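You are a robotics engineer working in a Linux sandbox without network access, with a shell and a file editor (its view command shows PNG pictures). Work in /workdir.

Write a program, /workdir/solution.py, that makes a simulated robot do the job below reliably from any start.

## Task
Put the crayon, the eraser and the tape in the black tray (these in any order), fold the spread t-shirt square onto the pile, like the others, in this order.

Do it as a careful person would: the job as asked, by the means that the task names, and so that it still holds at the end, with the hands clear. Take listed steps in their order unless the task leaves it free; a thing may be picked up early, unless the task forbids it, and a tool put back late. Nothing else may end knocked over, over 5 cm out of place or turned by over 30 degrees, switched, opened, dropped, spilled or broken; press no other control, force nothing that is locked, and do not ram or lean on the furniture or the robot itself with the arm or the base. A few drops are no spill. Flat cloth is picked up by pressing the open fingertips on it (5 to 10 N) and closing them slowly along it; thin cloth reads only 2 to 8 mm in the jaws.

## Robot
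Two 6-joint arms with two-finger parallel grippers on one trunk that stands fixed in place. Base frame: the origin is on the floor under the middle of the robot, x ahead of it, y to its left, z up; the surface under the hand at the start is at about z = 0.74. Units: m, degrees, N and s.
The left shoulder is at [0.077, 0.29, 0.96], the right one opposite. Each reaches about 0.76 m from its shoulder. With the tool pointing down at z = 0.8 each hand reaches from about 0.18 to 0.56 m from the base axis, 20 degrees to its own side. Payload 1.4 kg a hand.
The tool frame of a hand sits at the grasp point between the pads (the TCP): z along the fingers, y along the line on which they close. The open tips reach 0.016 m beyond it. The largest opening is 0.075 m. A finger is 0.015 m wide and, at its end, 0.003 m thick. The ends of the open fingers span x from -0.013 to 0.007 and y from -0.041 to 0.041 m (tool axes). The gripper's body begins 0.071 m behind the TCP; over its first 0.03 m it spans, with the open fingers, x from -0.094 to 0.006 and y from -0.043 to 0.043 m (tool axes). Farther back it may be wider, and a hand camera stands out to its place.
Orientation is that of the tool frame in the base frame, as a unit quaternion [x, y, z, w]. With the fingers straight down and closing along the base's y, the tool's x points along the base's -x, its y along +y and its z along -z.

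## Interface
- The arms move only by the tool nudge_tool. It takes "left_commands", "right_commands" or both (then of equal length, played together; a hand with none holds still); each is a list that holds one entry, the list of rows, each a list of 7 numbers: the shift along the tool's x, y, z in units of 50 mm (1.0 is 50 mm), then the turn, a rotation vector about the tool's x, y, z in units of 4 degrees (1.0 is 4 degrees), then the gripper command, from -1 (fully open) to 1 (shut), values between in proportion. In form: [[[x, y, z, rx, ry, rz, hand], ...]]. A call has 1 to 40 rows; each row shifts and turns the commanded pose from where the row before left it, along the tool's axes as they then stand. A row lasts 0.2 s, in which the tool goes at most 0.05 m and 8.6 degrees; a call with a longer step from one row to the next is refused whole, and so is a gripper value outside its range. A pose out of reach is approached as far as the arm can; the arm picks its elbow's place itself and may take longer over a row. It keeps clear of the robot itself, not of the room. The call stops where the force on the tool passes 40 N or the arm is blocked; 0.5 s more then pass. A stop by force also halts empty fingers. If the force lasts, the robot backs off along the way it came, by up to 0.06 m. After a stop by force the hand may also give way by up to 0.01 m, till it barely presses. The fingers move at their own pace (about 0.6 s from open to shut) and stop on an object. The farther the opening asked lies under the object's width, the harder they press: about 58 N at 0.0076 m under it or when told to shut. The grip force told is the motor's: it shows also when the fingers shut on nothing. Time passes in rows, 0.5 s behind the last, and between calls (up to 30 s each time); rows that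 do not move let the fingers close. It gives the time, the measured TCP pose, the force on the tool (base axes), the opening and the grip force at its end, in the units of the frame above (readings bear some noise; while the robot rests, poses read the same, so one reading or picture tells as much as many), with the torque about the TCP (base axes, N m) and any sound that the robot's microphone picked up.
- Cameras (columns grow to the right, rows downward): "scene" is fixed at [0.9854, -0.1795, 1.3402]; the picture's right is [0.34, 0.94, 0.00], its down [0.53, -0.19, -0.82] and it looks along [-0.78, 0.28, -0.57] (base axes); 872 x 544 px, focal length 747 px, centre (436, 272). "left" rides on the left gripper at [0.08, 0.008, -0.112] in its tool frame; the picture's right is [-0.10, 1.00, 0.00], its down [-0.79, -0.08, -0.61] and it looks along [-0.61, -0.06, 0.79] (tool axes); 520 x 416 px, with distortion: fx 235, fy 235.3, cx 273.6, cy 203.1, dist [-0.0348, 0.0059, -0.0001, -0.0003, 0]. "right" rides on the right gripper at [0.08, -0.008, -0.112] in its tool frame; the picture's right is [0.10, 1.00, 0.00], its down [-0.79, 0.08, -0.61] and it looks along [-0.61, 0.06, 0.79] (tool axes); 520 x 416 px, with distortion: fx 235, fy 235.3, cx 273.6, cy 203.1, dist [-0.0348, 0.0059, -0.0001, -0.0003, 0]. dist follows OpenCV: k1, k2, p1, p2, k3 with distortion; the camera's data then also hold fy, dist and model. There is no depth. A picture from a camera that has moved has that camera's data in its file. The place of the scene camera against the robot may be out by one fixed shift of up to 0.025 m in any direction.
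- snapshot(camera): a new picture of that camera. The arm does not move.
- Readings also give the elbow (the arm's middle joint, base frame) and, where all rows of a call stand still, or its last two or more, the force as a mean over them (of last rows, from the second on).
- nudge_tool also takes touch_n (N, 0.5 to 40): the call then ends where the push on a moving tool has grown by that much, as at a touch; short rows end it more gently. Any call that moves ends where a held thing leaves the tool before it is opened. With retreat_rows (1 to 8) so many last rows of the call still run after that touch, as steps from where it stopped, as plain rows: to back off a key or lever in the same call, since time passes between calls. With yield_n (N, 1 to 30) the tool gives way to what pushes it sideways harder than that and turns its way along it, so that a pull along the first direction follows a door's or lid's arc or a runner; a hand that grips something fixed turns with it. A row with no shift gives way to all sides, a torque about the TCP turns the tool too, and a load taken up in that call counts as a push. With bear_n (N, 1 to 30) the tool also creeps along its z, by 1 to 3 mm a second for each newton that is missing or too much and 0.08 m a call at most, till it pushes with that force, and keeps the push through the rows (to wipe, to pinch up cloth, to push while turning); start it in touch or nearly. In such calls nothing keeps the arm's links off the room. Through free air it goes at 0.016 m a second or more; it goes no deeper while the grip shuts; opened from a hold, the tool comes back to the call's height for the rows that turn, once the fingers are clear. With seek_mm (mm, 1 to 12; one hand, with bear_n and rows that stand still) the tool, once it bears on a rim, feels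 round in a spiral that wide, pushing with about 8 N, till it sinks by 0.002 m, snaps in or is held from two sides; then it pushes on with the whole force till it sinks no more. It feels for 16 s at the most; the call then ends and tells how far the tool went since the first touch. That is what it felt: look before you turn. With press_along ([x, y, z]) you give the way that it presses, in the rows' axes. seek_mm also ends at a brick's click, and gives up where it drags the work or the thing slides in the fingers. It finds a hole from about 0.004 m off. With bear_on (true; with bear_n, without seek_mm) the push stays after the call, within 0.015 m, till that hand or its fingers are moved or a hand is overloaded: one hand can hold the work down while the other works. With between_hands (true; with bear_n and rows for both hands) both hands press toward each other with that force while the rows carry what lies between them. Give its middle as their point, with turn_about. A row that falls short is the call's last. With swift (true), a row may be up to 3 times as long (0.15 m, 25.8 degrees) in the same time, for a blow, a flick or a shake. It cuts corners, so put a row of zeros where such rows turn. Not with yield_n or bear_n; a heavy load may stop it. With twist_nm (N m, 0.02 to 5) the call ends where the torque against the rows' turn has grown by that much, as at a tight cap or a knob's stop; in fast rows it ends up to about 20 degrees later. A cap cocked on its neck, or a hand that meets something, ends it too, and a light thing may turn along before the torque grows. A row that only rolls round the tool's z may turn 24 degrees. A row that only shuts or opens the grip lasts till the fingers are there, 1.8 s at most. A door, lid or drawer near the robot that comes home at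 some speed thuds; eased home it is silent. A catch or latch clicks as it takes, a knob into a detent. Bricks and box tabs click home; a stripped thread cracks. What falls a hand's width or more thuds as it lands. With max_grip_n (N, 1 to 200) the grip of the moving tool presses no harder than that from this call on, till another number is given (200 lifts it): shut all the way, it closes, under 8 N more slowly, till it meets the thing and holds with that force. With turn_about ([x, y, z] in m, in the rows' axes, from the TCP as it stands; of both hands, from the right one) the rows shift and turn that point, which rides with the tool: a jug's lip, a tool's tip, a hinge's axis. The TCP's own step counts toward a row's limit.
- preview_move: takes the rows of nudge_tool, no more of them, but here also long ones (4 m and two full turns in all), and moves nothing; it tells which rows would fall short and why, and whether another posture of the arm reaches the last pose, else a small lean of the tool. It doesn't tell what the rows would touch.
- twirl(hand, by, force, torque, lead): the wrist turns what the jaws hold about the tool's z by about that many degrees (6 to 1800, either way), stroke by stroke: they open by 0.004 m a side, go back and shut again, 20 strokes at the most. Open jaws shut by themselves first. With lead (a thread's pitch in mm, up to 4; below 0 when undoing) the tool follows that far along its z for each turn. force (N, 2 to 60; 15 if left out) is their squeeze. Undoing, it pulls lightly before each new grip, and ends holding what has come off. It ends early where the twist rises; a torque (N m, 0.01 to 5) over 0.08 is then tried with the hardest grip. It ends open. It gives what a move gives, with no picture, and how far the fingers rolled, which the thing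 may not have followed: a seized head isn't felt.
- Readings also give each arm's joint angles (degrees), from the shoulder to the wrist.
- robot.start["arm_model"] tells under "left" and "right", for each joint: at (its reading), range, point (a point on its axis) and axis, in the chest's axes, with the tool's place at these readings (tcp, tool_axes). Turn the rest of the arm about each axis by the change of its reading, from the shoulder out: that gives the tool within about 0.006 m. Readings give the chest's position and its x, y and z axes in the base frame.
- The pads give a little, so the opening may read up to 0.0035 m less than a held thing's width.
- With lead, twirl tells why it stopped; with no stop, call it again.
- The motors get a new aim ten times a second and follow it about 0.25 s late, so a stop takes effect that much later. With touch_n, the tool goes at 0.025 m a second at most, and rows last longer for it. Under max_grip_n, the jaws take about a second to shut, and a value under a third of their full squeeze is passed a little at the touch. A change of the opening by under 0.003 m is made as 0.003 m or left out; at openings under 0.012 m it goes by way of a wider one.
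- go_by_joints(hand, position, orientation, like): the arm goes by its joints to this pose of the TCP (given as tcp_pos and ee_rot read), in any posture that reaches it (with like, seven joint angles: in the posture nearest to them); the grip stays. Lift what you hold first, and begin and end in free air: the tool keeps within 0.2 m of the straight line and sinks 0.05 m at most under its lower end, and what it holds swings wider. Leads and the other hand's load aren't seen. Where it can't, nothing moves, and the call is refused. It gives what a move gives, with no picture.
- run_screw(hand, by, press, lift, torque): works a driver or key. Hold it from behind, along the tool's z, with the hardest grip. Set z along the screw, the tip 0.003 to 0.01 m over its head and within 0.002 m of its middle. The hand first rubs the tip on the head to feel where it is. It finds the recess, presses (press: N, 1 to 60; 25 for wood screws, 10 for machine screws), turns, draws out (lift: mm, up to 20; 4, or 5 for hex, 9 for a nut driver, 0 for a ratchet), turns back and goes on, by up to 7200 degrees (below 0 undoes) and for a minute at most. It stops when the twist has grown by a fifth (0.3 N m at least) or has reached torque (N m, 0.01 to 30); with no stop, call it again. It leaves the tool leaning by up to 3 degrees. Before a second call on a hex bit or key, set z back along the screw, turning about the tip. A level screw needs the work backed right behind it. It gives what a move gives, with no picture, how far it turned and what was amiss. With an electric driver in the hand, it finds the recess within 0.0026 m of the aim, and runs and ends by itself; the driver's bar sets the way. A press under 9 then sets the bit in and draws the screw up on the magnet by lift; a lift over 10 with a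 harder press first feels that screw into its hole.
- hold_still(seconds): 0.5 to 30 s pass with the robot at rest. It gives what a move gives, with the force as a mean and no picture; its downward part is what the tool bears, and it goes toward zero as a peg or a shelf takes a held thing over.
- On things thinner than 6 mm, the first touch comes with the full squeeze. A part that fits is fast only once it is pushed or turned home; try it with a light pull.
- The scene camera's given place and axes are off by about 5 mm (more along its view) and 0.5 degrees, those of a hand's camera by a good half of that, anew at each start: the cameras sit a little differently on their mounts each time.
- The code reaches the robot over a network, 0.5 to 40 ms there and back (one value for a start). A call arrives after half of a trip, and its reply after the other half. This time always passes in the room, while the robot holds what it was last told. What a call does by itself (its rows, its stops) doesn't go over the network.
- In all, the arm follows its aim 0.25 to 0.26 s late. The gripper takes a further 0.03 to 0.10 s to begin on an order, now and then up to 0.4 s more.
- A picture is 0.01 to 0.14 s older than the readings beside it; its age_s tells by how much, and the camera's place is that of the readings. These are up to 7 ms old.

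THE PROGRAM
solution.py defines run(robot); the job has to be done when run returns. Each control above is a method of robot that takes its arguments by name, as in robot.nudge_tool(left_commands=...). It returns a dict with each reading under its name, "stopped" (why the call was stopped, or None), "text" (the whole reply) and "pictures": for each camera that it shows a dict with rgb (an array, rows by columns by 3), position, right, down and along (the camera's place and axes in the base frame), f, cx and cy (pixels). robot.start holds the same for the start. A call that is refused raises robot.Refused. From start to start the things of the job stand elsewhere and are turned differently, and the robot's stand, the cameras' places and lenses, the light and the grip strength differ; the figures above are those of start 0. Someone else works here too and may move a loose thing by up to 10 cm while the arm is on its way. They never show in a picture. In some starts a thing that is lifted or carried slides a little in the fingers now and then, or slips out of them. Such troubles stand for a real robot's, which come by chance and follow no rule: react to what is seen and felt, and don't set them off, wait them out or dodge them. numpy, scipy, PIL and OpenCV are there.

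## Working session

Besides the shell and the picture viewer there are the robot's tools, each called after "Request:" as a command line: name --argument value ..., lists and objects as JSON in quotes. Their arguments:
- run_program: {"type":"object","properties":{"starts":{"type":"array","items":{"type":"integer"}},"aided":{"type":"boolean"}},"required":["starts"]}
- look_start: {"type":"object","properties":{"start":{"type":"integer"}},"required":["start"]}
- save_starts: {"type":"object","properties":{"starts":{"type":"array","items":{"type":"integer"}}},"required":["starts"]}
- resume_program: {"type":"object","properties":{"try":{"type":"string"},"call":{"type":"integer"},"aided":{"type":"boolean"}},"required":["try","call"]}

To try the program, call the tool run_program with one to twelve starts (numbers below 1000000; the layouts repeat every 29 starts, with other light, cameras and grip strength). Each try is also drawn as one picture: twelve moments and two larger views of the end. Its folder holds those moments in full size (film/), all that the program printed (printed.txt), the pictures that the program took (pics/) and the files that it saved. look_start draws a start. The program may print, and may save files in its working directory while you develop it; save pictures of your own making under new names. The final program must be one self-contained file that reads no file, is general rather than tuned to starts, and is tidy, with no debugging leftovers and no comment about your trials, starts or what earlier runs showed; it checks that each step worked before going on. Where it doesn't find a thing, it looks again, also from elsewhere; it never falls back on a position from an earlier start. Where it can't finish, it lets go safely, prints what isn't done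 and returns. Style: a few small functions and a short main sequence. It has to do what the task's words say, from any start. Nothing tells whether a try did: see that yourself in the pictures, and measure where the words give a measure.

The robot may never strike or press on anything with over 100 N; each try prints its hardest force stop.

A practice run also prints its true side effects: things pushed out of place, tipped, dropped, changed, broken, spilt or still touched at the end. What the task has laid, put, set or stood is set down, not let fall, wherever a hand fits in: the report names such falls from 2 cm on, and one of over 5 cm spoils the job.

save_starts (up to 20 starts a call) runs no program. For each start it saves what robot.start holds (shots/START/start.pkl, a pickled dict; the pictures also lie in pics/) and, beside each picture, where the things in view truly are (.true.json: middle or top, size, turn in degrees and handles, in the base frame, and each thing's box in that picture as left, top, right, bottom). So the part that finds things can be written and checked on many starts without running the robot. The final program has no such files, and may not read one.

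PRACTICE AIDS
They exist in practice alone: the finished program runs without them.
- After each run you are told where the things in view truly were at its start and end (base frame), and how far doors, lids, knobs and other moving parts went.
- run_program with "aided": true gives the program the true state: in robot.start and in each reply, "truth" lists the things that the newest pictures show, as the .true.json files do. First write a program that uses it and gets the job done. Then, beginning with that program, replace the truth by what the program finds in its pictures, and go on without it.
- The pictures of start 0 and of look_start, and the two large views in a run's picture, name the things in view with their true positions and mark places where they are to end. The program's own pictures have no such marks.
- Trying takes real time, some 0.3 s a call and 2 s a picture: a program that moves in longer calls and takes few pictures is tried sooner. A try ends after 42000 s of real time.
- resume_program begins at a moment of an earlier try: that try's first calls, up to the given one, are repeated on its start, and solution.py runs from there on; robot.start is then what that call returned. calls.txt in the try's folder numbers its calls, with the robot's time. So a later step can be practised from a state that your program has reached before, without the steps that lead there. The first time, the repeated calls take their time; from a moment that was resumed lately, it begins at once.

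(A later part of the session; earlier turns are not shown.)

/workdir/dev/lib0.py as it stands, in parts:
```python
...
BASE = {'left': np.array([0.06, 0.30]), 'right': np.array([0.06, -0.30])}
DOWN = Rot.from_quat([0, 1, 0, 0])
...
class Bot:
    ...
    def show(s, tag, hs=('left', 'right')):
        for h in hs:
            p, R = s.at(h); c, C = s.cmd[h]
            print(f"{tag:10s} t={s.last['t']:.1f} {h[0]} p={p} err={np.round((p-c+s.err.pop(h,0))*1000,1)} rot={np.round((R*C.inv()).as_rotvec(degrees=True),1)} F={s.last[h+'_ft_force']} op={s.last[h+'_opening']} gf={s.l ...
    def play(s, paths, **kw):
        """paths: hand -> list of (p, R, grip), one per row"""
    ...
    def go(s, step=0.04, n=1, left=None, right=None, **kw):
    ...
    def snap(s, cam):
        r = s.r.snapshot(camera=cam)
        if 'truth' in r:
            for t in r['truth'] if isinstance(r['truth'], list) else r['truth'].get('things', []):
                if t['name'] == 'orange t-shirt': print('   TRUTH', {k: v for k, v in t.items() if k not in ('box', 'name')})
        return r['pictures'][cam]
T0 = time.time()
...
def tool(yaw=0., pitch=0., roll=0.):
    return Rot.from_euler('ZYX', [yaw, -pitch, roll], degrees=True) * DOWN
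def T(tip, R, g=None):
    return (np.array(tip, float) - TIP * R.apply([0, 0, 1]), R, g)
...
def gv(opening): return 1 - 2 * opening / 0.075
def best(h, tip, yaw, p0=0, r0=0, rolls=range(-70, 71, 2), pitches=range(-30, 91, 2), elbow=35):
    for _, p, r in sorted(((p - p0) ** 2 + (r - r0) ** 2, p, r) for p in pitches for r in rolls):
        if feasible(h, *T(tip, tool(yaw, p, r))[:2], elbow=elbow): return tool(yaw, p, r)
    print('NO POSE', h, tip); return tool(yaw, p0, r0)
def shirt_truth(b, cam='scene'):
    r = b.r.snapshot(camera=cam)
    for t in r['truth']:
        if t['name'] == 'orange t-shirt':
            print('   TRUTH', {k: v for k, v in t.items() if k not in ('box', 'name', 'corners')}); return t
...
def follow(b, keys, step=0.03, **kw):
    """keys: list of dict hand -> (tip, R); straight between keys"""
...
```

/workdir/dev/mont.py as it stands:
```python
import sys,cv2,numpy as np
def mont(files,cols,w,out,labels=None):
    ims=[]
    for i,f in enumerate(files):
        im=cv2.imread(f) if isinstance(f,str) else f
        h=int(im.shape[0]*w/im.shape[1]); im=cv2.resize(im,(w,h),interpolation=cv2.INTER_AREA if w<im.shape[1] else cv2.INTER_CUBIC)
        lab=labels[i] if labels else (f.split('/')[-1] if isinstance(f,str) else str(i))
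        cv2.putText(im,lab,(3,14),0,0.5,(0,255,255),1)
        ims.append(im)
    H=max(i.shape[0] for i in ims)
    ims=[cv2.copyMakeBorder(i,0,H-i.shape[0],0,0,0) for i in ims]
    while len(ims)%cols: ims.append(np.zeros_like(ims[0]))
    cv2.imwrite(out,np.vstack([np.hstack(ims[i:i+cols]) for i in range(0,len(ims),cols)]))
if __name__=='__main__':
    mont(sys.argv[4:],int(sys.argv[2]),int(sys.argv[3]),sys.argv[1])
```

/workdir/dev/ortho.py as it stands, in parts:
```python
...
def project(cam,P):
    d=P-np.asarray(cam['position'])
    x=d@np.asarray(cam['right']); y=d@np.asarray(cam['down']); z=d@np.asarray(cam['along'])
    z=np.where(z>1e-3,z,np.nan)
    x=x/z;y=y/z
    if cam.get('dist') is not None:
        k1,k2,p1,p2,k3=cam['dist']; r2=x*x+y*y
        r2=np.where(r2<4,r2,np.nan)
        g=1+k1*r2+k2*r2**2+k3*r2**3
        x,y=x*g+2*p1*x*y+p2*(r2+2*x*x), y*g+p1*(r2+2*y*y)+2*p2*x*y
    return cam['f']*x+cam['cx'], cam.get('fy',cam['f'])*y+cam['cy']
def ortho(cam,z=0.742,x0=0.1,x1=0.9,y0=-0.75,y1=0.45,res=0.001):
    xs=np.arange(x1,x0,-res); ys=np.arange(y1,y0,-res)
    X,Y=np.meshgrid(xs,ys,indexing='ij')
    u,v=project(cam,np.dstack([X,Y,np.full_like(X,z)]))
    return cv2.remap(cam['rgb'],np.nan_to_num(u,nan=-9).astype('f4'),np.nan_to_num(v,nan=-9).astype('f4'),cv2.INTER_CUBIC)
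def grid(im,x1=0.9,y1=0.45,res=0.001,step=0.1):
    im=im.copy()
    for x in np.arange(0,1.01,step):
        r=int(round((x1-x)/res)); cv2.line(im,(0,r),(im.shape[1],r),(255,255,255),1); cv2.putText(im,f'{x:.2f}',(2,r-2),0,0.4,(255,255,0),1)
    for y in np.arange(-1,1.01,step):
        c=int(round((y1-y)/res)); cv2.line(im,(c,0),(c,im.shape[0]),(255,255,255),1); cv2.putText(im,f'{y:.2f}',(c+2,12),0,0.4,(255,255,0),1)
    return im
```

```bash
cd /workdir; cat > dev/plan1.py <<'E'
V = 0.1075; U0, U1 = 0.025, 0.45
def which(robot):
    ids = {20: 0.3769, 14: 0.312, 24: None, 25: None, 2: 0.2961, 26: None}
    return IDS[tuple(round(v, 3) for v in robot.start['pictures']['scene']['position'])]
def pitch_of(R): return -(R * DOWN.inv()).as_euler('ZYX', degrees=True)[1]
def strip_frame(hx, cy, phi=-10, yA=0.01):
    a = np.radians(phi); e = np.array([np.cos(a), np.sin(a), 0]); w = np.array([-e[1], e[0], 0])
    A = np.array([max(0.215, hx + 0.0), min(max(cy + 0.12, yA), cy + 0.27), 0.745])
    return A, e, w, phi
def zkey(fr, dw, z, roll=-50, span=U1 - U0 - 0.005):
    A, e, w, phi = fr
    l = A + dw * w + [0, 0, z]; r = l + span * e
    R = best('right', r, phi, rolls=[0]); th = np.radians(pitch_of(R))
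    r[2] = max(r[2], 0.772 - 0.124 * np.cos(th) + 0.08 * np.sin(th))
    return {'left': (l, best('left', l, phi, r0=roll, pitches=[-8])), 'right': (r, R)}
def pinch1(b, h, w0, mode, force=6):
    for k in range(2):
        p, R = b.cmd[h]
        b.go(**{h: (p - [0, 0, 0.03],)}, step=0.005, touch_n=3); b.show('touch', [h])
        kw = dict(bear_n=force, press_along=[float(v) for v in b.cmd[h][1].inv().apply([0, 0, -1])])
        if mode == 'still': b.play({h: [(*b.cmd[h], b.grip[h])] * 2 + [(*b.cmd[h], 1)]}, **kw)
        elif mode == 'soft': b.play({h: [(*b.cmd[h], b.grip[h])] * 2 + [(*b.cmd[h], 1)]}, max_grip_n=40, **kw)
        else: b.play({h: [(*b.cmd[h], b.grip[h])] * 2 + [(*b.cmd[h], gv(w0 / 2)), (*b.cmd[h], 1)]}, **kw)
        b.show('close', [h])
        if b.last[h + '_opening'] > 0.001: return True
        b.go(**{h: (p + [0, 0, 0.012], None, gv(w0 + 0.01))}, n=3); w0 += 0.01; force += 3
    return False
def step1(b, hx, cy, w0, mode, turn=0.215, step=0.03):
    hem = np.array([hx + U0, cy + V, 0.755])
    RL = tool(0, 0)
    b.go(right=T([0.5, -0.33, 0.9], tool(0, 25), gv(w0)), left=T([hem[0], max(hem[1], 0.05), 0.87], RL, gv(w0)))
    follow(b, [{'left': (hem + [0, 0, 0.04], RL)}, {'left': (hem, RL)}]); b.show('low', ['left'])
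    if not pinch1(b, 'left', w0, mode): return False
    b.snap('left')
    need = max(0., hx + U1 - 0.635)
    L = U1 - U0 - 0.12
    gx = max(0.215, hem[0] - need); rest = max(0, need - (hem[0] - gx))
    hgt = max(0.04, np.sqrt(L * L - (L - rest) ** 2) * 0.8)
    sh = np.array([0.6, cy + V, 0.84])
    follow(b, [{'left': ([gx, hem[1] + 0.3 * need, 0.745 + hgt], tool(0, -8, -40)), 'right': ([0.55, -0.28, 0.87], tool(0, 30))}]); b.show('pull', ['left'])
    t = shirt_truth(b)
    neck, tipL = np.array(t['neck'][:2]), np.array(t['own_corners'][3][:2])
    d = tipL - neck; a = np.arctan2(d[1], d[0]) - np.arctan2(0.274, -0.097)
    c, s = np.cos(a), np.sin(a)
    sh = np.array([*(neck + np.array([[c, -s], [s, c]]) @ [U1 - 0.484, V]), 0.755])
    RR = best('right', sh - [0, 0, .015], np.degrees(a), rolls=[0], elbow=30); print('shoulder', sh, np.degrees(a), pitch_of(RR))
    follow(b, [{'right': (sh + [0, 0, 0.04], RR)}, {'right': (sh, RR)}], step=0.04); b.show('low', ['right'])
    if not pinch1(b, 'right', w0, mode): return False
    b.snap('right'); shirt_truth(b)
    fr = strip_frame(hx, cy); print('frame', fr)
    follow(b, [zkey(fr, -0.05, 0.39)], step=0.035); b.show('hang')
    shirt_truth(b)
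    follow(b, [zkey(fr, -0.06, 0.365), zkey(fr, -0.14, 0.30), zkey(fr, -turn, 0.225, -60)], step=step); b.show('turn')
    shirt_truth(b)
    follow(b, [zkey(fr, -0.18, 0.195), zkey(fr, -0.1, 0.125), zkey(fr, -0.03, 0.05, -35), zkey(fr, 0, 0.015, -30)], step=step); b.show('down')
    shirt_truth(b); b.snap('left'); b.snap('right')
    b.go(left=(None, None, gv(0.03)), right=(None, None, gv(0.03)))
    b.go(**{h: (b.cmd[h][0] - 0.04 * b.cmd[h][1].apply([0, 0, 1]) + [0, 0, 0.03],) for h in BASE}, step=0.03)
    return True
E
python3 - <<'E'
import pickle
ids={tuple(round(float(v),3) for v in pickle.load(open(f'/workdir/shots/{s}/start.pkl','rb'))['pictures']['scene']['position']):s for s in range(40)}
open('/workdir/dev/ids.py','w').write('IDS = '+repr(ids)+'\n')
E
cat > dev/e5.py <<'E'
def run(robot):
    b = Bot(robot); print('wall', time.time())
    t = [t for t in robot.start['truth'] if t['name'] == 'orange t-shirt'][0]
    hx, cy = t['own_corners'][0][0], t['centre'][1]
    var = {20: (0.04, 'still'), 14: (0.03, 'still'), 24: (0.022, 'still'), 25: (0.03, 'soft'), 2: (0.03, 'two'), 26: (0.022, 'soft')}[which(robot)]
    print(hx, cy, var)
    if step1(b, hx, cy, *var):
        b.go(left=([0.28, 0.1, 0.98], tool(-30), -1), right=([0.33, -0.3, 1.0], tool(20), -1), step=0.045); b.show('away')
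        shirt_truth(b); b.snap('left'); b.snap('right')
    print('wall', time.time())
E
cat dev/lib0.py dev/ids.py dev/plan1.py dev/e5.py > solution.py
```

```text
(no output)
```

Request:
run_program --starts '[20,14,24,25,2,26]' --aided true

```text
start 20: the program ran to its end; ended at 18 s after 14 calls; force stops 0; side effects: crew tee is still touched; picture: runs/008_start20/film.png
truly, at the start (base frame, m): crayon middle [0.274, 0.14, 0.748], turned 82.0 degrees; black tray top [0.513, 0.259, 0.744], turned -111.0 degrees; eraser middle [0.347, 0.131, 0.748], turned -61.0 degrees; tape middle [0.259, 0.25, 0.749], turned 102.0 degrees; orange t-shirt middle [0.454, -0.12, 0.742], its own corners (two of the hem, then the upper outer ends) [[0.194, 0.062, 0.742], [0.194, -0.302, 0.743], [0.581, -0.395, 0.743], [0.581, 0.154, 0.743]], the middle of its top edge [0.678, -0.12, 0.742], 100% lying open; tray middle [0.513, 0.259, 0.754], turned -111.0 degrees; folded orange t-shirt middle [0.332, -0.436, 0.771], turned -89.0 degrees; folded orange t-shirt middle [0.329, -0.433, 0.75], turned -91.0 degrees
truly, at the end (base frame, m): crayon middle [0.274, 0.14, 0.748], turned 82.0 degrees; black tray top [0.513, 0.259, 0.744], turned -111.0 degrees; eraser middle [0.347, 0.131, 0.748], turned -61.0 degrees; tape middle [0.259, 0.25, 0.749], turned 102.0 degrees; orange t-shirt middle [0.444, -0.114, 0.744], its own corners (two of the hem, then the upper outer ends) [[0.184, 0.022, 0.751], [0.181, -0.278, 0.749], [0.565, -0.389, 0.742], [0.566, 0.155, 0.742]], the middle of its top edge [0.669, -0.117, 0.742], 99% lying open; tray middle [0.513, 0.259, 0.754], turned -111.0 degrees; leaflet middle [0.946, -0.06, 0.873], turned 90.0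 degrees; folded orange t-shirt middle [0.329, -0.433, 0.75], turned -91.0 degrees
wall 1798651494.3231432
0.194 -0.12 (0.04, 'still')
low        t=4.1 l p=[ 0.219  -0.0114  0.7692] err=[0.  1.1 2.2] rot=[-0.1  0.2 -0.1] F=[-0.4, -0.9, 2.0] op=0.0399 gf=0.1 stop= wall=9
touch      t=5.5 l p=[ 0.2185 -0.0109  0.7596] err=[0. 0. 0.] rot=[0. 0. 0.] F=[1.3, -1.2, 2.2] op=0.0399 gf=0.0 stop=stopped in row 4 (left hand): the force on the tool changed by as much as was asked; the commanded pose now li wall=36
close      t=6.8 l p=[ 0.2175 -0.0121  0.7584] err=[-1.  -1.2 -1.2] rot=[-0.3  0.3  0. ] F=[-0.5, 2.1, 9.2] op=0.003 gf=59.2 stop= wall=81
   TRUTH {'centre': [0.447, -0.115, 0.742], 'corners': [[0.183, -0.284, 0.742], [0.566, -0.391, 0.742], [0.575, 0.155, 0.743], [0.189, 0.032, 0.752]], 'top_z': 0.756, 'own_corners': [[0.189, 0.032, 0.752], [0.183, -0.284, 0.742], [0.566, -0.391, 0.742], [0.575, 0.155, 0.743]], 'lies_open': 1.0, 'neck': [0.672, -0.119, 0.742]}
pull       t=8.5 l p=[ 0.2176 -0.0007  0.7908] err=[ 1.3  1.4 -7.3] rot=[ 0.9 -0.3  0.2] F=[-0.1, -0.9, -1.5] op=0.003 gf=58.9 stop= wall=145
   TRUTH {'centre': [0.444, -0.114, 0.745], 'top_z': 0.789, 'own_corners': [[0.184, 0.022, 0.752], [0.181, -0.278, 0.749], [0.565, -0.389, 0.743], [0.566, 0.155, 0.742]], 'lies_open': 1.0, 'neck': [0.669, -0.117, 0.742]}
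shoulder [ 0.6327 -0.0103  0.755 ] 1.2457914391672087 39.99999999999999
low        t=11.1 r p=[ 0.6279 -0.0138  0.7647] err=[ 2.9 -3.4  0.5] rot=[ 0.   0.3 -0.3] F=[-0.5, 0.3, 1.7] op=0.0399 gf=0.1 stop= wall=259
touch      t=12.0 r p=[ 0.6278 -0.0135  0.7639] err=[0. 0. 0.] rot=[0. 0. 0.] F=[-1.4, -0.2, -0.9] op=0.0399 gf=0.1 stop=stopped in row 2 (right hand): the force on the tool changed by as much as was asked; the commanded pose now l wall=303
close      t=13.3 r p=[ 0.6282 -0.0141  0.7597] err=[ 0.4 -0.6 -4.2] rot=[-0.1 -0.  -0.1] F=[-4.9, -2.4, 2.0] op=0.0 gf=46.0 stop= wall=349
touch      t=15.3 r p=[ 0.6262 -0.0119  0.7679] err=[ 1.1 -1.4 -7.9] rot=[0. 0. 0.] F=[-2.1, -0.9, 0.1] op=0.0505 gf=0.0 stop=stopped in row 2 (right hand): the force on the tool changed by as much as was asked; the commanded pose now l wall=414
close      t=16.8 r p=[ 0.626  -0.0114  0.7596] err=[-0.2  0.5 -8.3] rot=[-0.1 -0.1 -0. ] F=[-1.2, -0.8, 2.6] op=0.0 gf=41.6 stop= wall=447
wall 1798651963.5473826

start 14: the program ran to its end; ended at 38 s after 26 calls; force stops 0; side effects: none; picture: runs/008_start14/film.png
truly, at the start (base frame, m): crayon middle [0.32, 0.197, 0.748], turned -114.0 degrees; black tray top [0.581, 0.304, 0.744], turned -93.0 degrees; eraser middle [0.433, 0.162, 0.748], turned -102.0 degrees; tape middle [0.493, 0.16, 0.749], turned -88.0 degrees; orange t-shirt middle [0.504, -0.12, 0.742], its own corners (two of the hem, then the upper outer ends) [[0.244, 0.062, 0.742], [0.244, -0.302, 0.743], [0.631, -0.395, 0.743], [0.631, 0.154, 0.743]], the middle of its top edge [0.728, -0.12, 0.742], 100% lying open; tray middle [0.581, 0.304, 0.754], turned -93.0 degrees
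truly, at the end (base frame, m): crayon middle [0.32, 0.197, 0.748], turned -114.0 degrees; black tray top [0.581, 0.304, 0.744], turned -93.0 degrees; eraser middle [0.433, 0.162, 0.748], turned -102.0 degrees; tape middle [0.493, 0.16, 0.749], turned -88.0 degrees; orange t-shirt middle [0.455, -0.131, 0.747], its own corners (two of the hem, then the upper outer ends) [[0.208, -0.031, 0.742], [0.195, -0.135, 0.74], [0.576, -0.12, 0.741], [0.574, -0.175, 0.746]], the middle of its top edge [0.67, -0.17, 0.742], 58% lying open; folded orange t-shirt middle [0.382, -0.436, 0.771], turned -89.0 degrees; folded orange t-shirt middle [0.379, -0.433, 0.75], turned -91.0 degrees; tray middle [0.581, 0.304, 0.754], turned -93.0 degrees
0.975, 'own_corners': [[0.181, -0.193, 0.908], [0.192, -0.151, 0.74], [0.576, -0.125, 0.741], [0.568, -0.242, 0.811]], 'lies_open': 0.29, 'neck': [0.649, -0.287, 0.865]}
down       t=31.5 l p=[0.2459 0.0143 0.7719] err=[-0.6 -1.4  1.6] rot=[-0.  -0.3  0.8] F=[0.3, -0.8, 0.5] op=0.0037 gf=15.6 stop= wall=868
down       t=31.5 r p=[ 0.6451 -0.0649  0.7689] err=[-4.3 -3.4  0.3] rot=[-0.6  0.9 -0.2] F=[-7.9, -4.4, 0.7] op=0.0033 gf=17.5 stop= wall=868
   TRUTH {'centre': [0.455, -0.13, 0.748], 'top_z': 0.771, 'own_corners': [[0.207, -0.029, 0.742], [0.195, -0.135, 0.74], [0.576, -0.12, 0.741], [0.574, -0.174, 0.748]], 'lies_open': 0.57, 'neck': [0.671, -0.166, 0.742]}
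   TRUTH {'centre': [0.455, -0.13, 0.748], 'corners': [[0.653, -0.259, 0.751], [0.679, -0.073, 0.751], [0.219, 0.016, 0.766], [0.182, -0.2, 0.746]], 'top_z': 0.771, 'own_corners': [[0.207, -0.029, 0.742], [0.195, -0.135, 0.74], [0.576, -0.12, 0.741], [0.574, -0.174, 0.748]], 'lies_open': 0.58, 'neck': [0.671, -0.166, 0.742]}
   TRUTH {'centre': [0.455, -0.13, 0.748], 'corners': [[0.653, -0.259, 0.751], [0.679, -0.073, 0.751], [0.219, 0.016, 0.766], [0.182, -0.2, 0.746]], 'top_z': 0.771, 'own_corners': [[0.207, -0.029, 0.742], [0.195, -0.135, 0.74], [0.576, -0.12, 0.741], [0.574, -0.174, 0.748]], 'lies_open': 0.58, 'neck': [0.671, -0.166, 0.742]}
away       t=37.5 l p=[0.2757 0.0989 0.9796] err=[-4.3 -1.1 -0.4] rot=[ 0.3 -0.1  1. ] F=[0.6, -0.2, -1.9] op=0.0747 gf=0.1 stop= wall=919
away       t=37.5 r p=[ 0.3323 -0.2982  1.0001] err=[2.3 1.8 0.1] rot=[-0.6  0.4 -0.9] F=[0.5, -0.3, 0.0] op=0.0747 gf=0.1 stop= wall=919
   TRUTH {'centre': [0.455, -0.131, 0.747], 'top_z': 0.767, 'own_corners': [[0.208, -0.031, 0.742], [0.195, -0.135, 0.74], [0.576, -0.12, 0.741], [0.574, -0.175, 0.746]], 'lies_open': 0.58, 'neck': [0.67, -0.17, 0.742]}
   TRUTH {'centre': [0.455, -0.131, 0.747], 'corners': [[0.651, -0.261, 0.751], [0.671, -0.064, 0.748], [0.222, 0.023, 0.748], [0.182, -0.2, 0.745]], 'top_z': 0.767, 'own_corners': [[0.208, -0.031, 0.742], [0.195, -0.135, 0.74], [0.576, -0.12, 0.741], [0.574, -0.175, 0.746]], 'lies_open': 0.58, 'neck': [0.67, -0.17, 0.742]}
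   TRUTH {'centre': [0.455, -0.131, 0.747], 'corners': [[0.651, -0.261, 0.751], [0.671, -0.064, 0.748], [0.222, 0.023, 0.748], [0.182, -0.2, 0.745]], 'top_z': 0.767, 'own_corners': [[0.208, -0.031, 0.742], [0.195, -0.135, 0.74], [0.576, -0.12, 0.741], [0.574, -0.175, 0.746]], 'lies_open': 0.58, 'neck': [0.67, -0.17, 0.742]}
wall 1798652422.5650406

start 24: the program ran to its end; ended at 37 s after 29 calls; force stops 0; side effects: none; picture: runs/008_start24/film.png
truly, at the start (base frame, m): crayon middle [0.291, 0.251, 0.748], turned 142.0 degrees; black tray top [0.517, 0.316, 0.744], turned -102.0 degrees; eraser middle [0.276, 0.175, 0.748], turned -73.0 degrees; tape middle [0.442, 0.195, 0.749], turned -66.0 degrees; orange t-shirt middle [0.454, -0.07, 0.742], its own corners (two of the hem, then the upper outer ends) [[0.194, 0.112, 0.742], [0.194, -0.252, 0.743], [0.581, -0.345, 0.743], [0.581, 0.204, 0.743]], the middle of its top edge [0.678, -0.07, 0.742], 100% lying open; tray middle [0.517, 0.316, 0.754], turned -102.0 degrees; folded orange t-shirt middle [0.332, -0.386, 0.771], turned -89.0 degrees; folded orange t-shirt middle [0.329, -0.383, 0.75], turned -91.0 degrees
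truly, at the end (base frame, m): crayon middle [0.291, 0.251, 0.748], turned 142.0 degrees; black tray top [0.517, 0.316, 0.744], turned -102.0 degrees; eraser middle [0.276, 0.175, 0.748], turned -73.0 degrees; tape middle [0.442, 0.195, 0.749], turned -66.0 degrees; orange t-shirt middle [0.427, -0.091, 0.747], its own corners (two of the hem, then the upper outer ends) [[0.207, 0.069, 0.742], [0.167, -0.1, 0.742], [0.559, -0.079, 0.741], [0.547, -0.126, 0.744]], the middle of its top edge [0.642, -0.121, 0.742], 59% lying open; folded orange t-shirt middle [0.332, -0.386, 0.771], turned -89.0 degrees; folded orange t-shirt middle [0.329, -0.383, 0.75], turned -91.0 degrees; tray middle [0.517, 0.316, 0.754], turned -102.0 degrees
n_corners': [[0.157, -0.132, 0.915], [0.165, -0.119, 0.742], [0.558, -0.086, 0.748], [0.535, -0.201, 0.822]], 'lies_open': 0.27, 'neck': [0.624, -0.244, 0.872]}
down       t=31.6 l p=[0.2174 0.0572 0.7746] err=[-0.1  1.5  4.3] rot=[-0.2 -0.7  0.7] F=[-0.4, 1.1, 1.9] op=0.0016 gf=54.8 stop= wall=812
down       t=31.6 r p=[ 0.6157 -0.0217  0.7688] err=[-5.  -0.2 -0.1] rot=[-0.1  1.4  0.6] F=[-8.3, -6.0, 2.3] op=0.0039 gf=11.1 stop= wall=812
   TRUTH {'centre': [0.427, -0.09, 0.747], 'top_z': 0.771, 'own_corners': [[0.206, 0.072, 0.742], [0.167, -0.1, 0.742], [0.559, -0.079, 0.741], [0.547, -0.126, 0.744]], 'lies_open': 0.59, 'neck': [0.643, -0.12, 0.742]}
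   TRUTH {'centre': [0.427, -0.09, 0.747], 'corners': [[0.612, -0.234, 0.745], [0.647, -0.022, 0.759], [0.215, 0.083, 0.753], [0.156, -0.156, 0.742]], 'top_z': 0.771, 'own_corners': [[0.206, 0.072, 0.742], [0.167, -0.1, 0.742], [0.559, -0.079, 0.741], [0.547, -0.126, 0.744]], 'lies_open': 0.59, 'neck': [0.643, -0.12, 0.742]}
   TRUTH {'centre': [0.427, -0.09, 0.747], 'corners': [[0.612, -0.234, 0.745], [0.647, -0.022, 0.759], [0.215, 0.083, 0.753], [0.156, -0.156, 0.742]], 'top_z': 0.771, 'own_corners': [[0.206, 0.072, 0.742], [0.167, -0.1, 0.742], [0.559, -0.079, 0.741], [0.547, -0.126, 0.744]], 'lies_open': 0.59, 'neck': [0.643, -0.12, 0.742]}
away       t=36.6 l p=[0.2773 0.1055 0.9831] err=[-2.7  5.5  3.1] rot=[-0.1 -0.6  1.2] F=[-2.6, 3.0, -2.6] op=0.0747 gf=0.0 stop= wall=851
away       t=36.6 r p=[ 0.332  -0.3024  1.0046] err=[ 2.  -2.4  4.6] rot=[-0.5  0.6 -0.1] F=[1.9, -0.1, -0.5] op=0.0749 gf=0.1 stop= wall=851
   TRUTH {'centre': [0.427, -0.091, 0.747], 'top_z': 0.761, 'own_corners': [[0.207, 0.069, 0.742], [0.167, -0.1, 0.742], [0.559, -0.079, 0.741], [0.547, -0.126, 0.744]], 'lies_open': 0.59, 'neck': [0.642, -0.121, 0.742]}
   TRUTH {'centre': [0.427, -0.091, 0.747], 'corners': [[0.612, -0.235, 0.745], [0.644, -0.014, 0.748], [0.221, 0.085, 0.747], [0.156, -0.157, 0.753]], 'top_z': 0.761, 'own_corners': [[0.207, 0.069, 0.742], [0.167, -0.1, 0.742], [0.559, -0.079, 0.741], [0.547, -0.126, 0.744]], 'lies_open': 0.59, 'neck': [0.642, -0.121, 0.742]}
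   TRUTH {'centre': [0.427, -0.091, 0.747], 'corners': [[0.612, -0.235, 0.745], [0.644, -0.014, 0.748], [0.221, 0.085, 0.747], [0.156, -0.157, 0.753]], 'top_z': 0.761, 'own_corners': [[0.207, 0.069, 0.742], [0.167, -0.1, 0.742], [0.559, -0.079, 0.741], [0.547, -0.126, 0.744]], 'lies_open': 0.59, 'neck': [0.642, -0.121, 0.742]}
wall 1798652358.2363124

start 25: the program ran to its end; ended at 30 s after 26 calls; force stops 0; side effects: none; picture: runs/008_start25/film.png
truly, at the start (base frame, m): crayon middle [0.266, 0.076, 0.748], turned -107.0 degrees; black tray top [0.563, 0.236, 0.744], turned -126.0 degrees; eraser middle [0.378, 0.114, 0.748], turned -147.0 degrees; tape middle [0.484, 0.086, 0.749], turned -121.0 degrees; orange t-shirt middle [0.504, -0.17, 0.742], its own corners (two of the hem, then the upper outer ends) [[0.244, 0.012, 0.742], [0.244, -0.352, 0.743], [0.631, -0.445, 0.743], [0.631, 0.104, 0.743]], the middle of its top edge [0.728, -0.17, 0.742], 100% lying open; tray middle [0.563, 0.236, 0.754], turned -126.0 degrees; folded orange t-shirt middle [0.382, -0.486, 0.771], turned -89.0 degrees; folded orange t-shirt middle [0.379, -0.483, 0.75], turned -91.0 degrees
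truly, at the end (base frame, m): crayon middle [0.266, 0.076, 0.748], turned -107.0 degrees; black tray top [0.563, 0.236, 0.744], turned -126.0 degrees; eraser middle [0.378, 0.114, 0.748], turned -147.0 degrees; tape middle [0.484, 0.086, 0.749], turned -121.0 degrees; orange t-shirt middle [0.455, -0.132, 0.748], its own corners (two of the hem, then the upper outer ends) [[0.209, -0.014, 0.742], [0.199, -0.154, 0.741], [0.589, -0.128, 0.741], [0.57, -0.15, 0.747]], the middle of its top edge [0.663, -0.173, 0.742], 58% lying open; folded orange t-shirt middle [0.382, -0.486, 0.771], turned -89.0 degrees; folded orange t-shirt middle [0.379, -0.483, 0.75], turned -91.0 degrees; tray middle [0.563, 0.236, 0.754], turned -126.0 degrees
: 0.983, 'own_corners': [[0.183, -0.182, 0.914], [0.2, -0.163, 0.742], [0.592, -0.133, 0.743], [0.561, -0.236, 0.824]], 'lies_open': 0.31, 'neck': [0.65, -0.283, 0.874]}
down       t=24.6 l p=[0.2469 0.013  0.7736] err=[ 0.4 -2.7  3.3] rot=[-0.2 -0.9  0.7] F=[0.0, -0.7, 1.7] op=0.0033 gf=35.0 stop= wall=693
down       t=24.6 r p=[ 0.6454 -0.0619  0.7666] err=[-4.  -0.4 -2. ] rot=[-0.5  1.3  0.7] F=[3.9, 1.8, -0.9] op=0.0018 gf=33.4 stop= wall=693
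   TRUTH {'centre': [0.455, -0.131, 0.748], 'top_z': 0.772, 'own_corners': [[0.209, -0.014, 0.742], [0.199, -0.154, 0.741], [0.589, -0.128, 0.741], [0.57, -0.15, 0.747]], 'lies_open': 0.57, 'neck': [0.664, -0.169, 0.742]}
   TRUTH {'centre': [0.455, -0.131, 0.748], 'corners': [[0.647, -0.259, 0.751], [0.669, -0.067, 0.76], [0.218, 0.017, 0.745], [0.191, -0.21, 0.74]], 'top_z': 0.772, 'own_corners': [[0.209, -0.014, 0.742], [0.199, -0.154, 0.741], [0.589, -0.128, 0.741], [0.57, -0.15, 0.747]], 'lies_open': 0.57, 'neck': [0.664, -0.169, 0.742]}
   TRUTH {'centre': [0.455, -0.131, 0.748], 'corners': [[0.647, -0.259, 0.751], [0.669, -0.067, 0.76], [0.218, 0.017, 0.745], [0.191, -0.21, 0.74]], 'top_z': 0.772, 'own_corners': [[0.209, -0.014, 0.742], [0.199, -0.154, 0.741], [0.589, -0.128, 0.741], [0.57, -0.15, 0.747]], 'lies_open': 0.57, 'neck': [0.664, -0.169, 0.742]}
away       t=29.4 l p=[0.2758 0.098  0.98  ] err=[-4.2 -2.   0. ] rot=[ 0.4 -0.6  0.9] F=[0.0, 0.0, -1.2] op=0.075 gf=0.0 stop= wall=736
away       t=29.4 r p=[ 0.3378 -0.2998  1.0077] err=[7.8 0.2 7.7] rot=[-0.4  1.  -0.2] F=[3.8, 0.5, 1.2] op=0.0747 gf=0.1 stop= wall=736
   TRUTH {'centre': [0.455, -0.132, 0.748], 'top_z': 0.766, 'own_corners': [[0.209, -0.014, 0.742], [0.199, -0.154, 0.741], [0.589, -0.128, 0.741], [0.57, -0.15, 0.747]], 'lies_open': 0.58, 'neck': [0.663, -0.173, 0.742]}
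   TRUTH {'centre': [0.455, -0.132, 0.748], 'corners': [[0.646, -0.26, 0.75], [0.667, -0.074, 0.76], [0.224, 0.028, 0.745], [0.191, -0.211, 0.741]], 'top_z': 0.766, 'own_corners': [[0.209, -0.014, 0.742], [0.199, -0.154, 0.741], [0.589, -0.128, 0.741], [0.57, -0.15, 0.747]], 'lies_open': 0.58, 'neck': [0.663, -0.173, 0.742]}
   TRUTH {'centre': [0.455, -0.132, 0.748], 'corners': [[0.646, -0.26, 0.75], [0.667, -0.074, 0.76], [0.224, 0.028, 0.745], [0.191, -0.211, 0.741]], 'top_z': 0.766, 'own_corners': [[0.209, -0.014, 0.742], [0.199, -0.154, 0.741], [0.589, -0.128, 0.741], [0.57, -0.15, 0.747]], 'lies_open': 0.58, 'neck': [0.663, -0.173, 0.742]}
wall 1798652239.532781

start 2: the program ran to its end; ended at 32 s after 26 calls; force stops 0; side effects: none; picture: runs/008_start2/film.png
truly, at the start (base frame, m): crayon middle [0.397, 0.247, 0.748], turned -67.0 degrees; black tray top [0.622, 0.237, 0.744], turned -59.0 degrees; eraser middle [0.427, 0.073, 0.748], turned -82.0 degrees; tape middle [0.501, 0.099, 0.749], turned -68.0 degrees; orange t-shirt middle [0.504, -0.17, 0.742], its own corners (two of the hem, then the upper outer ends) [[0.244, 0.012, 0.742], [0.244, -0.352, 0.743], [0.631, -0.445, 0.743], [0.631, 0.104, 0.743]], the middle of its top edge [0.728, -0.17, 0.742], 100% lying open; tray middle [0.622, 0.237, 0.754], turned -59.0 degrees; folded orange t-shirt middle [0.382, -0.486, 0.771], turned -89.0 degrees; folded orange t-shirt middle [0.379, -0.483, 0.75], turned -91.0 degrees
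truly, at the end (base frame, m): crayon middle [0.397, 0.247, 0.748], turned -67.0 degrees; black tray top [0.622, 0.237, 0.744], turned -59.0 degrees; eraser middle [0.427, 0.073, 0.748], turned -82.0 degrees; tape middle [0.501, 0.099, 0.749], turned -68.0 degrees; orange t-shirt middle [0.455, -0.132, 0.746], its own corners (two of the hem, then the upper outer ends) [[0.211, -0.048, 0.742], [0.19, -0.148, 0.734], [0.567, -0.103, 0.741], [0.581, -0.186, 0.745]], the middle of its top edge [0.671, -0.172, 0.742], 58% lying open; folded orange t-shirt middle [0.382, -0.486, 0.771], turned -89.0 degrees; folded orange t-shirt middle [0.379, -0.483, 0.75], turned -91.0 degrees; tray middle [0.622, 0.237, 0.754], turned -59.0 degrees
n_corners': [[0.182, -0.197, 0.9], [0.183, -0.16, 0.732], [0.563, -0.112, 0.741], [0.572, -0.256, 0.812]], 'lies_open': 0.28, 'neck': [0.65, -0.278, 0.865]}
down       t=27.5 l p=[0.2473 0.0139 0.7723] err=[ 0.8 -1.8  2. ] rot=[-0.  -0.4  0.9] F=[-0.1, -0.8, -0.4] op=0.0043 gf=5.7 stop= wall=714
down       t=27.5 r p=[ 0.6513 -0.0607  0.7656] err=[ 1.9  0.8 -3. ] rot=[-0.5  0.2  0.2] F=[7.1, 4.5, 0.0] op=0.0023 gf=57.7 stop= wall=714
   TRUTH {'centre': [0.455, -0.132, 0.747], 'top_z': 0.772, 'own_corners': [[0.21, -0.048, 0.742], [0.19, -0.148, 0.734], [0.568, -0.103, 0.741], [0.581, -0.186, 0.745]], 'lies_open': 0.57, 'neck': [0.673, -0.17, 0.742]}
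   TRUTH {'centre': [0.456, -0.132, 0.747], 'corners': [[0.645, -0.269, 0.748], [0.684, -0.065, 0.751], [0.222, 0.011, 0.767], [0.18, -0.202, 0.742]], 'top_z': 0.772, 'own_corners': [[0.21, -0.048, 0.742], [0.19, -0.148, 0.734], [0.568, -0.103, 0.741], [0.581, -0.186, 0.745]], 'lies_open': 0.57, 'neck': [0.673, -0.17, 0.742]}
   TRUTH {'centre': [0.456, -0.132, 0.747], 'corners': [[0.645, -0.269, 0.748], [0.684, -0.065, 0.751], [0.222, 0.011, 0.767], [0.18, -0.202, 0.742]], 'top_z': 0.772, 'own_corners': [[0.21, -0.048, 0.742], [0.19, -0.148, 0.734], [0.568, -0.103, 0.741], [0.581, -0.186, 0.745]], 'lies_open': 0.57, 'neck': [0.673, -0.17, 0.742]}
away       t=32.2 l p=[0.2781 0.0981 0.9815] err=[-1.9 -1.9  1.5] rot=[ 0.1 -0.1  0.8] F=[-2.1, 2.0, -2.5] op=0.0749 gf=0.0 stop= wall=754
away       t=32.2 r p=[ 0.3317 -0.2991  0.9993] err=[ 1.7  0.9 -0.7] rot=[-0.7 -0.  -0.5] F=[-2.5, -0.2, -1.9] op=0.0749 gf=0.1 stop= wall=754
   TRUTH {'centre': [0.455, -0.132, 0.746], 'top_z': 0.764, 'own_corners': [[0.211, -0.048, 0.742], [0.19, -0.148, 0.734], [0.567, -0.103, 0.741], [0.581, -0.186, 0.745]], 'lies_open': 0.58, 'neck': [0.671, -0.172, 0.742]}
   TRUTH {'centre': [0.455, -0.132, 0.746], 'corners': [[0.645, -0.269, 0.748], [0.68, -0.058, 0.749], [0.224, 0.017, 0.76], [0.18, -0.202, 0.741]], 'top_z': 0.764, 'own_corners': [[0.211, -0.048, 0.742], [0.19, -0.148, 0.734], [0.567, -0.103, 0.741], [0.581, -0.186, 0.745]], 'lies_open': 0.58, 'neck': [0.671, -0.172, 0.742]}
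   TRUTH {'centre': [0.455, -0.132, 0.746], 'corners': [[0.645, -0.269, 0.748], [0.68, -0.058, 0.749], [0.224, 0.017, 0.76], [0.18, -0.202, 0.741]], 'top_z': 0.764, 'own_corners': [[0.211, -0.048, 0.742], [0.19, -0.148, 0.734], [0.567, -0.103, 0.741], [0.581, -0.186, 0.745]], 'lies_open': 0.58, 'neck': [0.671, -0.172, 0.742]}
wall 1798652254.3447855

start 26: the program ran to its end; ended at 34 s after 29 calls; force stops 0; side effects: none; picture: runs/008_start26/film.png
truly, at the start (base frame, m): crayon middle [0.276, 0.189, 0.748], turned -170.0 degrees; black tray top [0.524, 0.296, 0.744], turned -79.0 degrees; eraser middle [0.374, 0.216, 0.748], turned -118.0 degrees; tape middle [0.435, 0.174, 0.749], turned -85.0 degrees; orange t-shirt middle [0.454, -0.07, 0.742], its own corners (two of the hem, then the upper outer ends) [[0.194, 0.112, 0.742], [0.194, -0.252, 0.743], [0.581, -0.345, 0.743], [0.581, 0.204, 0.743]], the middle of its top edge [0.678, -0.07, 0.742], 100% lying open; tray middle [0.524, 0.296, 0.754], turned -79.0 degrees; folded orange t-shirt middle [0.332, -0.386, 0.771], turned -89.0 degrees; folded orange t-shirt middle [0.329, -0.383, 0.75], turned -91.0 degrees
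truly, at the end (base frame, m): crayon middle [0.276, 0.189, 0.748], turned -170.0 degrees; black tray top [0.524, 0.296, 0.744], turned -79.0 degrees; eraser middle [0.374, 0.216, 0.748], turned -118.0 degrees; tape middle [0.435, 0.174, 0.749], turned -85.0 degrees; orange t-shirt middle [0.426, -0.088, 0.75], its own corners (two of the hem, then the upper outer ends) [[0.185, 0.049, 0.742], [0.18, -0.073, 0.742], [0.552, -0.096, 0.741], [0.531, -0.094, 0.754]], the middle of its top edge [0.63, -0.14, 0.742], 54% lying open; folded orange t-shirt middle [0.332, -0.386, 0.771], turned -89.0 degrees; folded orange t-shirt middle [0.329, -0.383, 0.75], turned -91.0 degrees; tray middle [0.524, 0.296, 0.754], turned -79.0 degrees
op_z': 0.973, 'own_corners': [[0.156, -0.136, 0.915], [0.177, -0.111, 0.742], [0.554, -0.1, 0.741], [0.522, -0.173, 0.822]], 'lies_open': 0.31, 'neck': [0.621, -0.232, 0.863]}
down       t=29.0 l p=[0.2196 0.0586 0.7743] err=[2.1 2.9 4. ] rot=[ 0.1 -0.9  0.2] F=[-0.8, -0.6, 1.4] op=0.0032 gf=32.4 stop= wall=726
down       t=29.0 r p=[ 0.6165 -0.024   0.77  ] err=[-4.2 -2.5  1.1] rot=[-0.5  1.3  0.4] F=[-1.6, -0.4, 1.4] op=0.0016 gf=33.7 stop= wall=726
   TRUTH {'centre': [0.427, -0.086, 0.75], 'top_z': 0.779, 'own_corners': [[0.182, 0.051, 0.742], [0.18, -0.073, 0.742], [0.552, -0.095, 0.741], [0.531, -0.093, 0.754]], 'lies_open': 0.54, 'neck': [0.632, -0.132, 0.749]}
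   TRUTH {'centre': [0.427, -0.086, 0.75], 'corners': [[0.645, -0.189, 0.753], [0.641, -0.037, 0.749], [0.193, 0.073, 0.755], [0.164, -0.146, 0.75]], 'top_z': 0.779, 'own_corners': [[0.182, 0.051, 0.742], [0.18, -0.073, 0.742], [0.552, -0.095, 0.741], [0.531, -0.093, 0.754]], 'lies_open': 0.54, 'neck': [0.633, -0.132, 0.75]}
   TRUTH {'centre': [0.427, -0.086, 0.75], 'corners': [[0.645, -0.189, 0.753], [0.641, -0.037, 0.749], [0.193, 0.073, 0.755], [0.164, -0.146, 0.75]], 'top_z': 0.779, 'own_corners': [[0.182, 0.051, 0.742], [0.18, -0.073, 0.742], [0.552, -0.095, 0.741], [0.531, -0.093, 0.754]], 'lies_open': 0.54, 'neck': [0.633, -0.132, 0.751]}
away       t=33.8 l p=[0.2767 0.0991 0.9804] err=[-3.3 -0.9  0.4] rot=[ 0.3 -0.7  0.8] F=[-2.8, 1.7, -1.8] op=0.0748 gf=0.0 stop= wall=764
away       t=33.8 r p=[ 0.3349 -0.2966  1.0029] err=[4.9 3.4 2.9] rot=[-0.6  0.7 -0.5] F=[3.5, -0.6, 0.7] op=0.0748 gf=0.1 stop= wall=764
   TRUTH {'centre': [0.426, -0.088, 0.75], 'top_z': 0.778, 'own_corners': [[0.185, 0.049, 0.742], [0.18, -0.073, 0.742], [0.552, -0.096, 0.741], [0.531, -0.094, 0.754]], 'lies_open': 0.54, 'neck': [0.63, -0.14, 0.742]}
   TRUTH {'centre': [0.426, -0.088, 0.75], 'corners': [[0.642, -0.193, 0.754], [0.639, -0.048, 0.752], [0.2, 0.08, 0.744], [0.164, -0.148, 0.748]], 'top_z': 0.778, 'own_corners': [[0.185, 0.049, 0.742], [0.18, -0.073, 0.742], [0.552, -0.096, 0.741], [0.531, -0.094, 0.754]], 'lies_open': 0.54, 'neck': [0.63, -0.14, 0.742]}
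   TRUTH {'centre': [0.426, -0.088, 0.75], 'corners': [[0.642, -0.193, 0.754], [0.639, -0.048, 0.752], [0.2, 0.08, 0.744], [0.164, -0.148, 0.748]], 'top_z': 0.778, 'own_corners': [[0.185, 0.049, 0.742], [0.18, -0.073, 0.742], [0.552, -0.096, 0.741], [0.531, -0.094, 0.754]], 'lies_open': 0.54, 'neck': [0.63, -0.14, 0.742]}
wall 1798652262.8625748
```

```bash
cd /workdir
cat > dev/top.py <<'E'
import sys,json,glob; sys.path.insert(0,'dev')
from ortho import *
from mont import mont
def load(f):
    c=json.load(open(f[:-4]+'.json')); c['rgb']=cv2.imread(f)[...,::-1].copy(); return c
def top(f,z=0.745,x0=0.12,x1=0.8,y0=-0.45,y1=0.2,res=0.001):
    im=ortho(load(f),z,x0,x1,y0,y1,res); g=grid(im,x1,y1,res)
    return cv2.addWeighted(im,0.7,g,0.3,0)[...,::-1].copy()
if __name__=='__main__':
    fs=[sorted(glob.glob(d+'/pics/*scene.png'))[-1] for d in sys.argv[1:]]
    mont([top(f) for f in fs],3,600,'dev/m1.png',fs)
E
python3 dev/top.py runs/008_start{14,24,25,2,26}; for s in 14 24 25 2 26; do echo == $s; grep -E '^(0\.|touch|close|shoulder|   NOTE)' runs/008_start$s/printed.txt | sed 's/rot=\[[^]]*\]//; s/stop=.*wall/wall/' | cut -c1-150; done; ls runs/008_start14/pics | grep png | tr '\n' ' '
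```

```text
== 14
0.244 -0.12 (0.03, 'still')
touch      t=5.7 l p=[ 0.2686 -0.0118  0.7602] err=[0. 0. 0.]  F=[0.4, -0.7, 2.0] op=0.03 gf=0.1 wall=39
close      t=11.6 l p=[ 0.268  -0.0117  0.7592] err=[-0.6  0.1 -1. ]  F=[2.1, -0.5, 8.9] op=0.0041 gf=18.0 wall=358
shoulder [0.6352 0.0149 0.755 ] 2.568155328116644 44.00000000000001
touch      t=17.1 r p=[0.6306 0.0155 0.7624] err=[0. 0. 0.]  F=[1.3, 0.6, 0.4] op=0.03 gf=0.0 wall=540
close      t=23.0 r p=[0.6377 0.0179 0.7588] err=[ 7.1  2.4 -3.6]  F=[0.1, 1.7, 9.4] op=0.0033 gf=17.5 wall=701
== 24
0.194 -0.07 (0.022, 'still')
touch      t=5.3 l p=[0.2198 0.0343 0.7601] err=[0. 0. 0.]  F=[3.0, -1.4, 4.6] op=0.022 gf=0.1 wall=45
close      t=7.0 l p=[0.219  0.0336 0.7597] err=[-0.8 -0.7 -0.4]  F=[-1.0, 1.4, 8.0] op=0.0019 gf=54.8 wall=103
shoulder [0.6299 0.0435 0.755 ] 1.684345337872311 48.0
touch      t=12.3 r p=[0.6179 0.0422 0.7605] err=[0. 0. 0.]  F=[1.3, 1.0, -1.2] op=0.022 gf=0.1 wall=339
close      t=15.1 r p=[0.6274 0.0455 0.7543] err=[ 9.5  3.3 -6.2]  F=[-7.2, -4.6, 9.5] op=0.0 gf=42.4 wall=434
touch      t=17.3 r p=[0.6137 0.0398 0.7586] err=[ -6.8  -4.2 -14.6]  F=[5.9, 4.3, -1.4] op=0.0318 gf=0.0 wall=495
close      t=23.2 r p=[0.6269 0.0455 0.7526] err=[13.2  5.7 -6. ]  F=[-4.1, -2.6, 11.6] op=0.0039 gf=11.7 wall=661
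== 25
0.244 -0.17 (0.03, 'soft')
touch      t=5.4 l p=[ 0.2681 -0.0629  0.763 ] err=[0. 0. 0.]  F=[1.4, -2.0, 0.0] op=0.03 gf=0.0 wall=39
close      t=7.4 l p=[ 0.2684 -0.0665  0.7602] err=[ 0.3 -3.6 -2.8]  F=[1.8, -2.9, 8.4] op=0.003 gf=55.4 wall=104
shoulder [ 0.6359 -0.0353  0.755 ] 2.7543173002919845 35.999999999999986
touch      t=13.3 r p=[ 0.6344 -0.0357  0.755 ] err=[0. 0. 0.]  F=[2.0, 1.0, 0.5] op=0.03 gf=0.0 wall=417
close      t=15.9 r p=[ 0.6412 -0.0339  0.7512] err=[ 6.8  1.8 -3.8]  F=[3.3, 1.8, 8.7] op=0.0018 gf=33.5 wall=490
== 2
0.244 -0.17 (0.03, 'two')
touch      t=5.5 l p=[ 0.2684 -0.0626  0.7601] err=[0. 0. 0.]  F=[1.7, -1.5, 1.1] op=0.03 gf=0.0 wall=37
close      t=11.8 l p=[ 0.2677 -0.063   0.7586] err=[-0.7 -0.4 -1.5]  F=[0.8, -2.0, 8.3] op=0.0047 gf=8.7 wall=311
shoulder [ 0.634  -0.0385  0.755 ] 1.6300127891521001 36.0
touch      t=16.8 r p=[ 0.6283 -0.0391  0.767 ] err=[0. 0. 0.]  F=[-7.0, -4.2, 0.6] op=0.03 gf=0.1 wall=470
close      t=18.9 r p=[ 0.6328 -0.0386  0.7587] err=[ 4.5  0.5 -8.3]  F=[-4.6, -1.8, 6.9] op=0.0023 gf=58.3 wall=525
== 26
0.194 -0.07 (0.022, 'soft')
touch      t=5.5 l p=[0.2186 0.0376 0.7603] err=[0. 0. 0.]  F=[0.5, -0.9, 3.0] op=0.022 gf=0.1 wall=35
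close      t=7.2 l p=[0.2181 0.0352 0.7592] err=[-0.5 -2.4 -1.1]  F=[0.4, 1.7, 7.5] op=0.0 gf=42.5 wall=91
touch      t=9.9 l p=[0.2181 0.037  0.7611] err=[0. 0. 0.]  F=[1.2, -0.2, 0.8] op=0.032 gf=0.2 wall=164
close      t=12.8 l p=[0.2177 0.0351 0.759 ] err=[-0.4 -1.9 -2.1]  F=[-1.1, 0.8, 10.7] op=0.0036 gf=33.4 wall=313
shoulder [0.6333 0.0406 0.755 ] 1.42979538800078 48.0
touch      t=18.5 r p=[0.6296 0.0409 0.7669] err=[0. 0. 0.]  F=[-3.2, -2.4, 0.8] op=0.022 gf=0.0 wall=489
close      t=20.6 r p=[0.6346 0.0433 0.7626] err=[ 5.   2.4 -4.3]  F=[-5.9, -3.7, 7.7] op=0.0016 gf=33.9 wall=544
000_left.png 000_right.png 000_scene.png 007_left.png 009_scene.png 014_right.png 015_scene.png 017_scene.png 019_scene.png 021_scene.png 022_left.png 023_right.png 028_scene.png 029_left.png 030_right.png 
```

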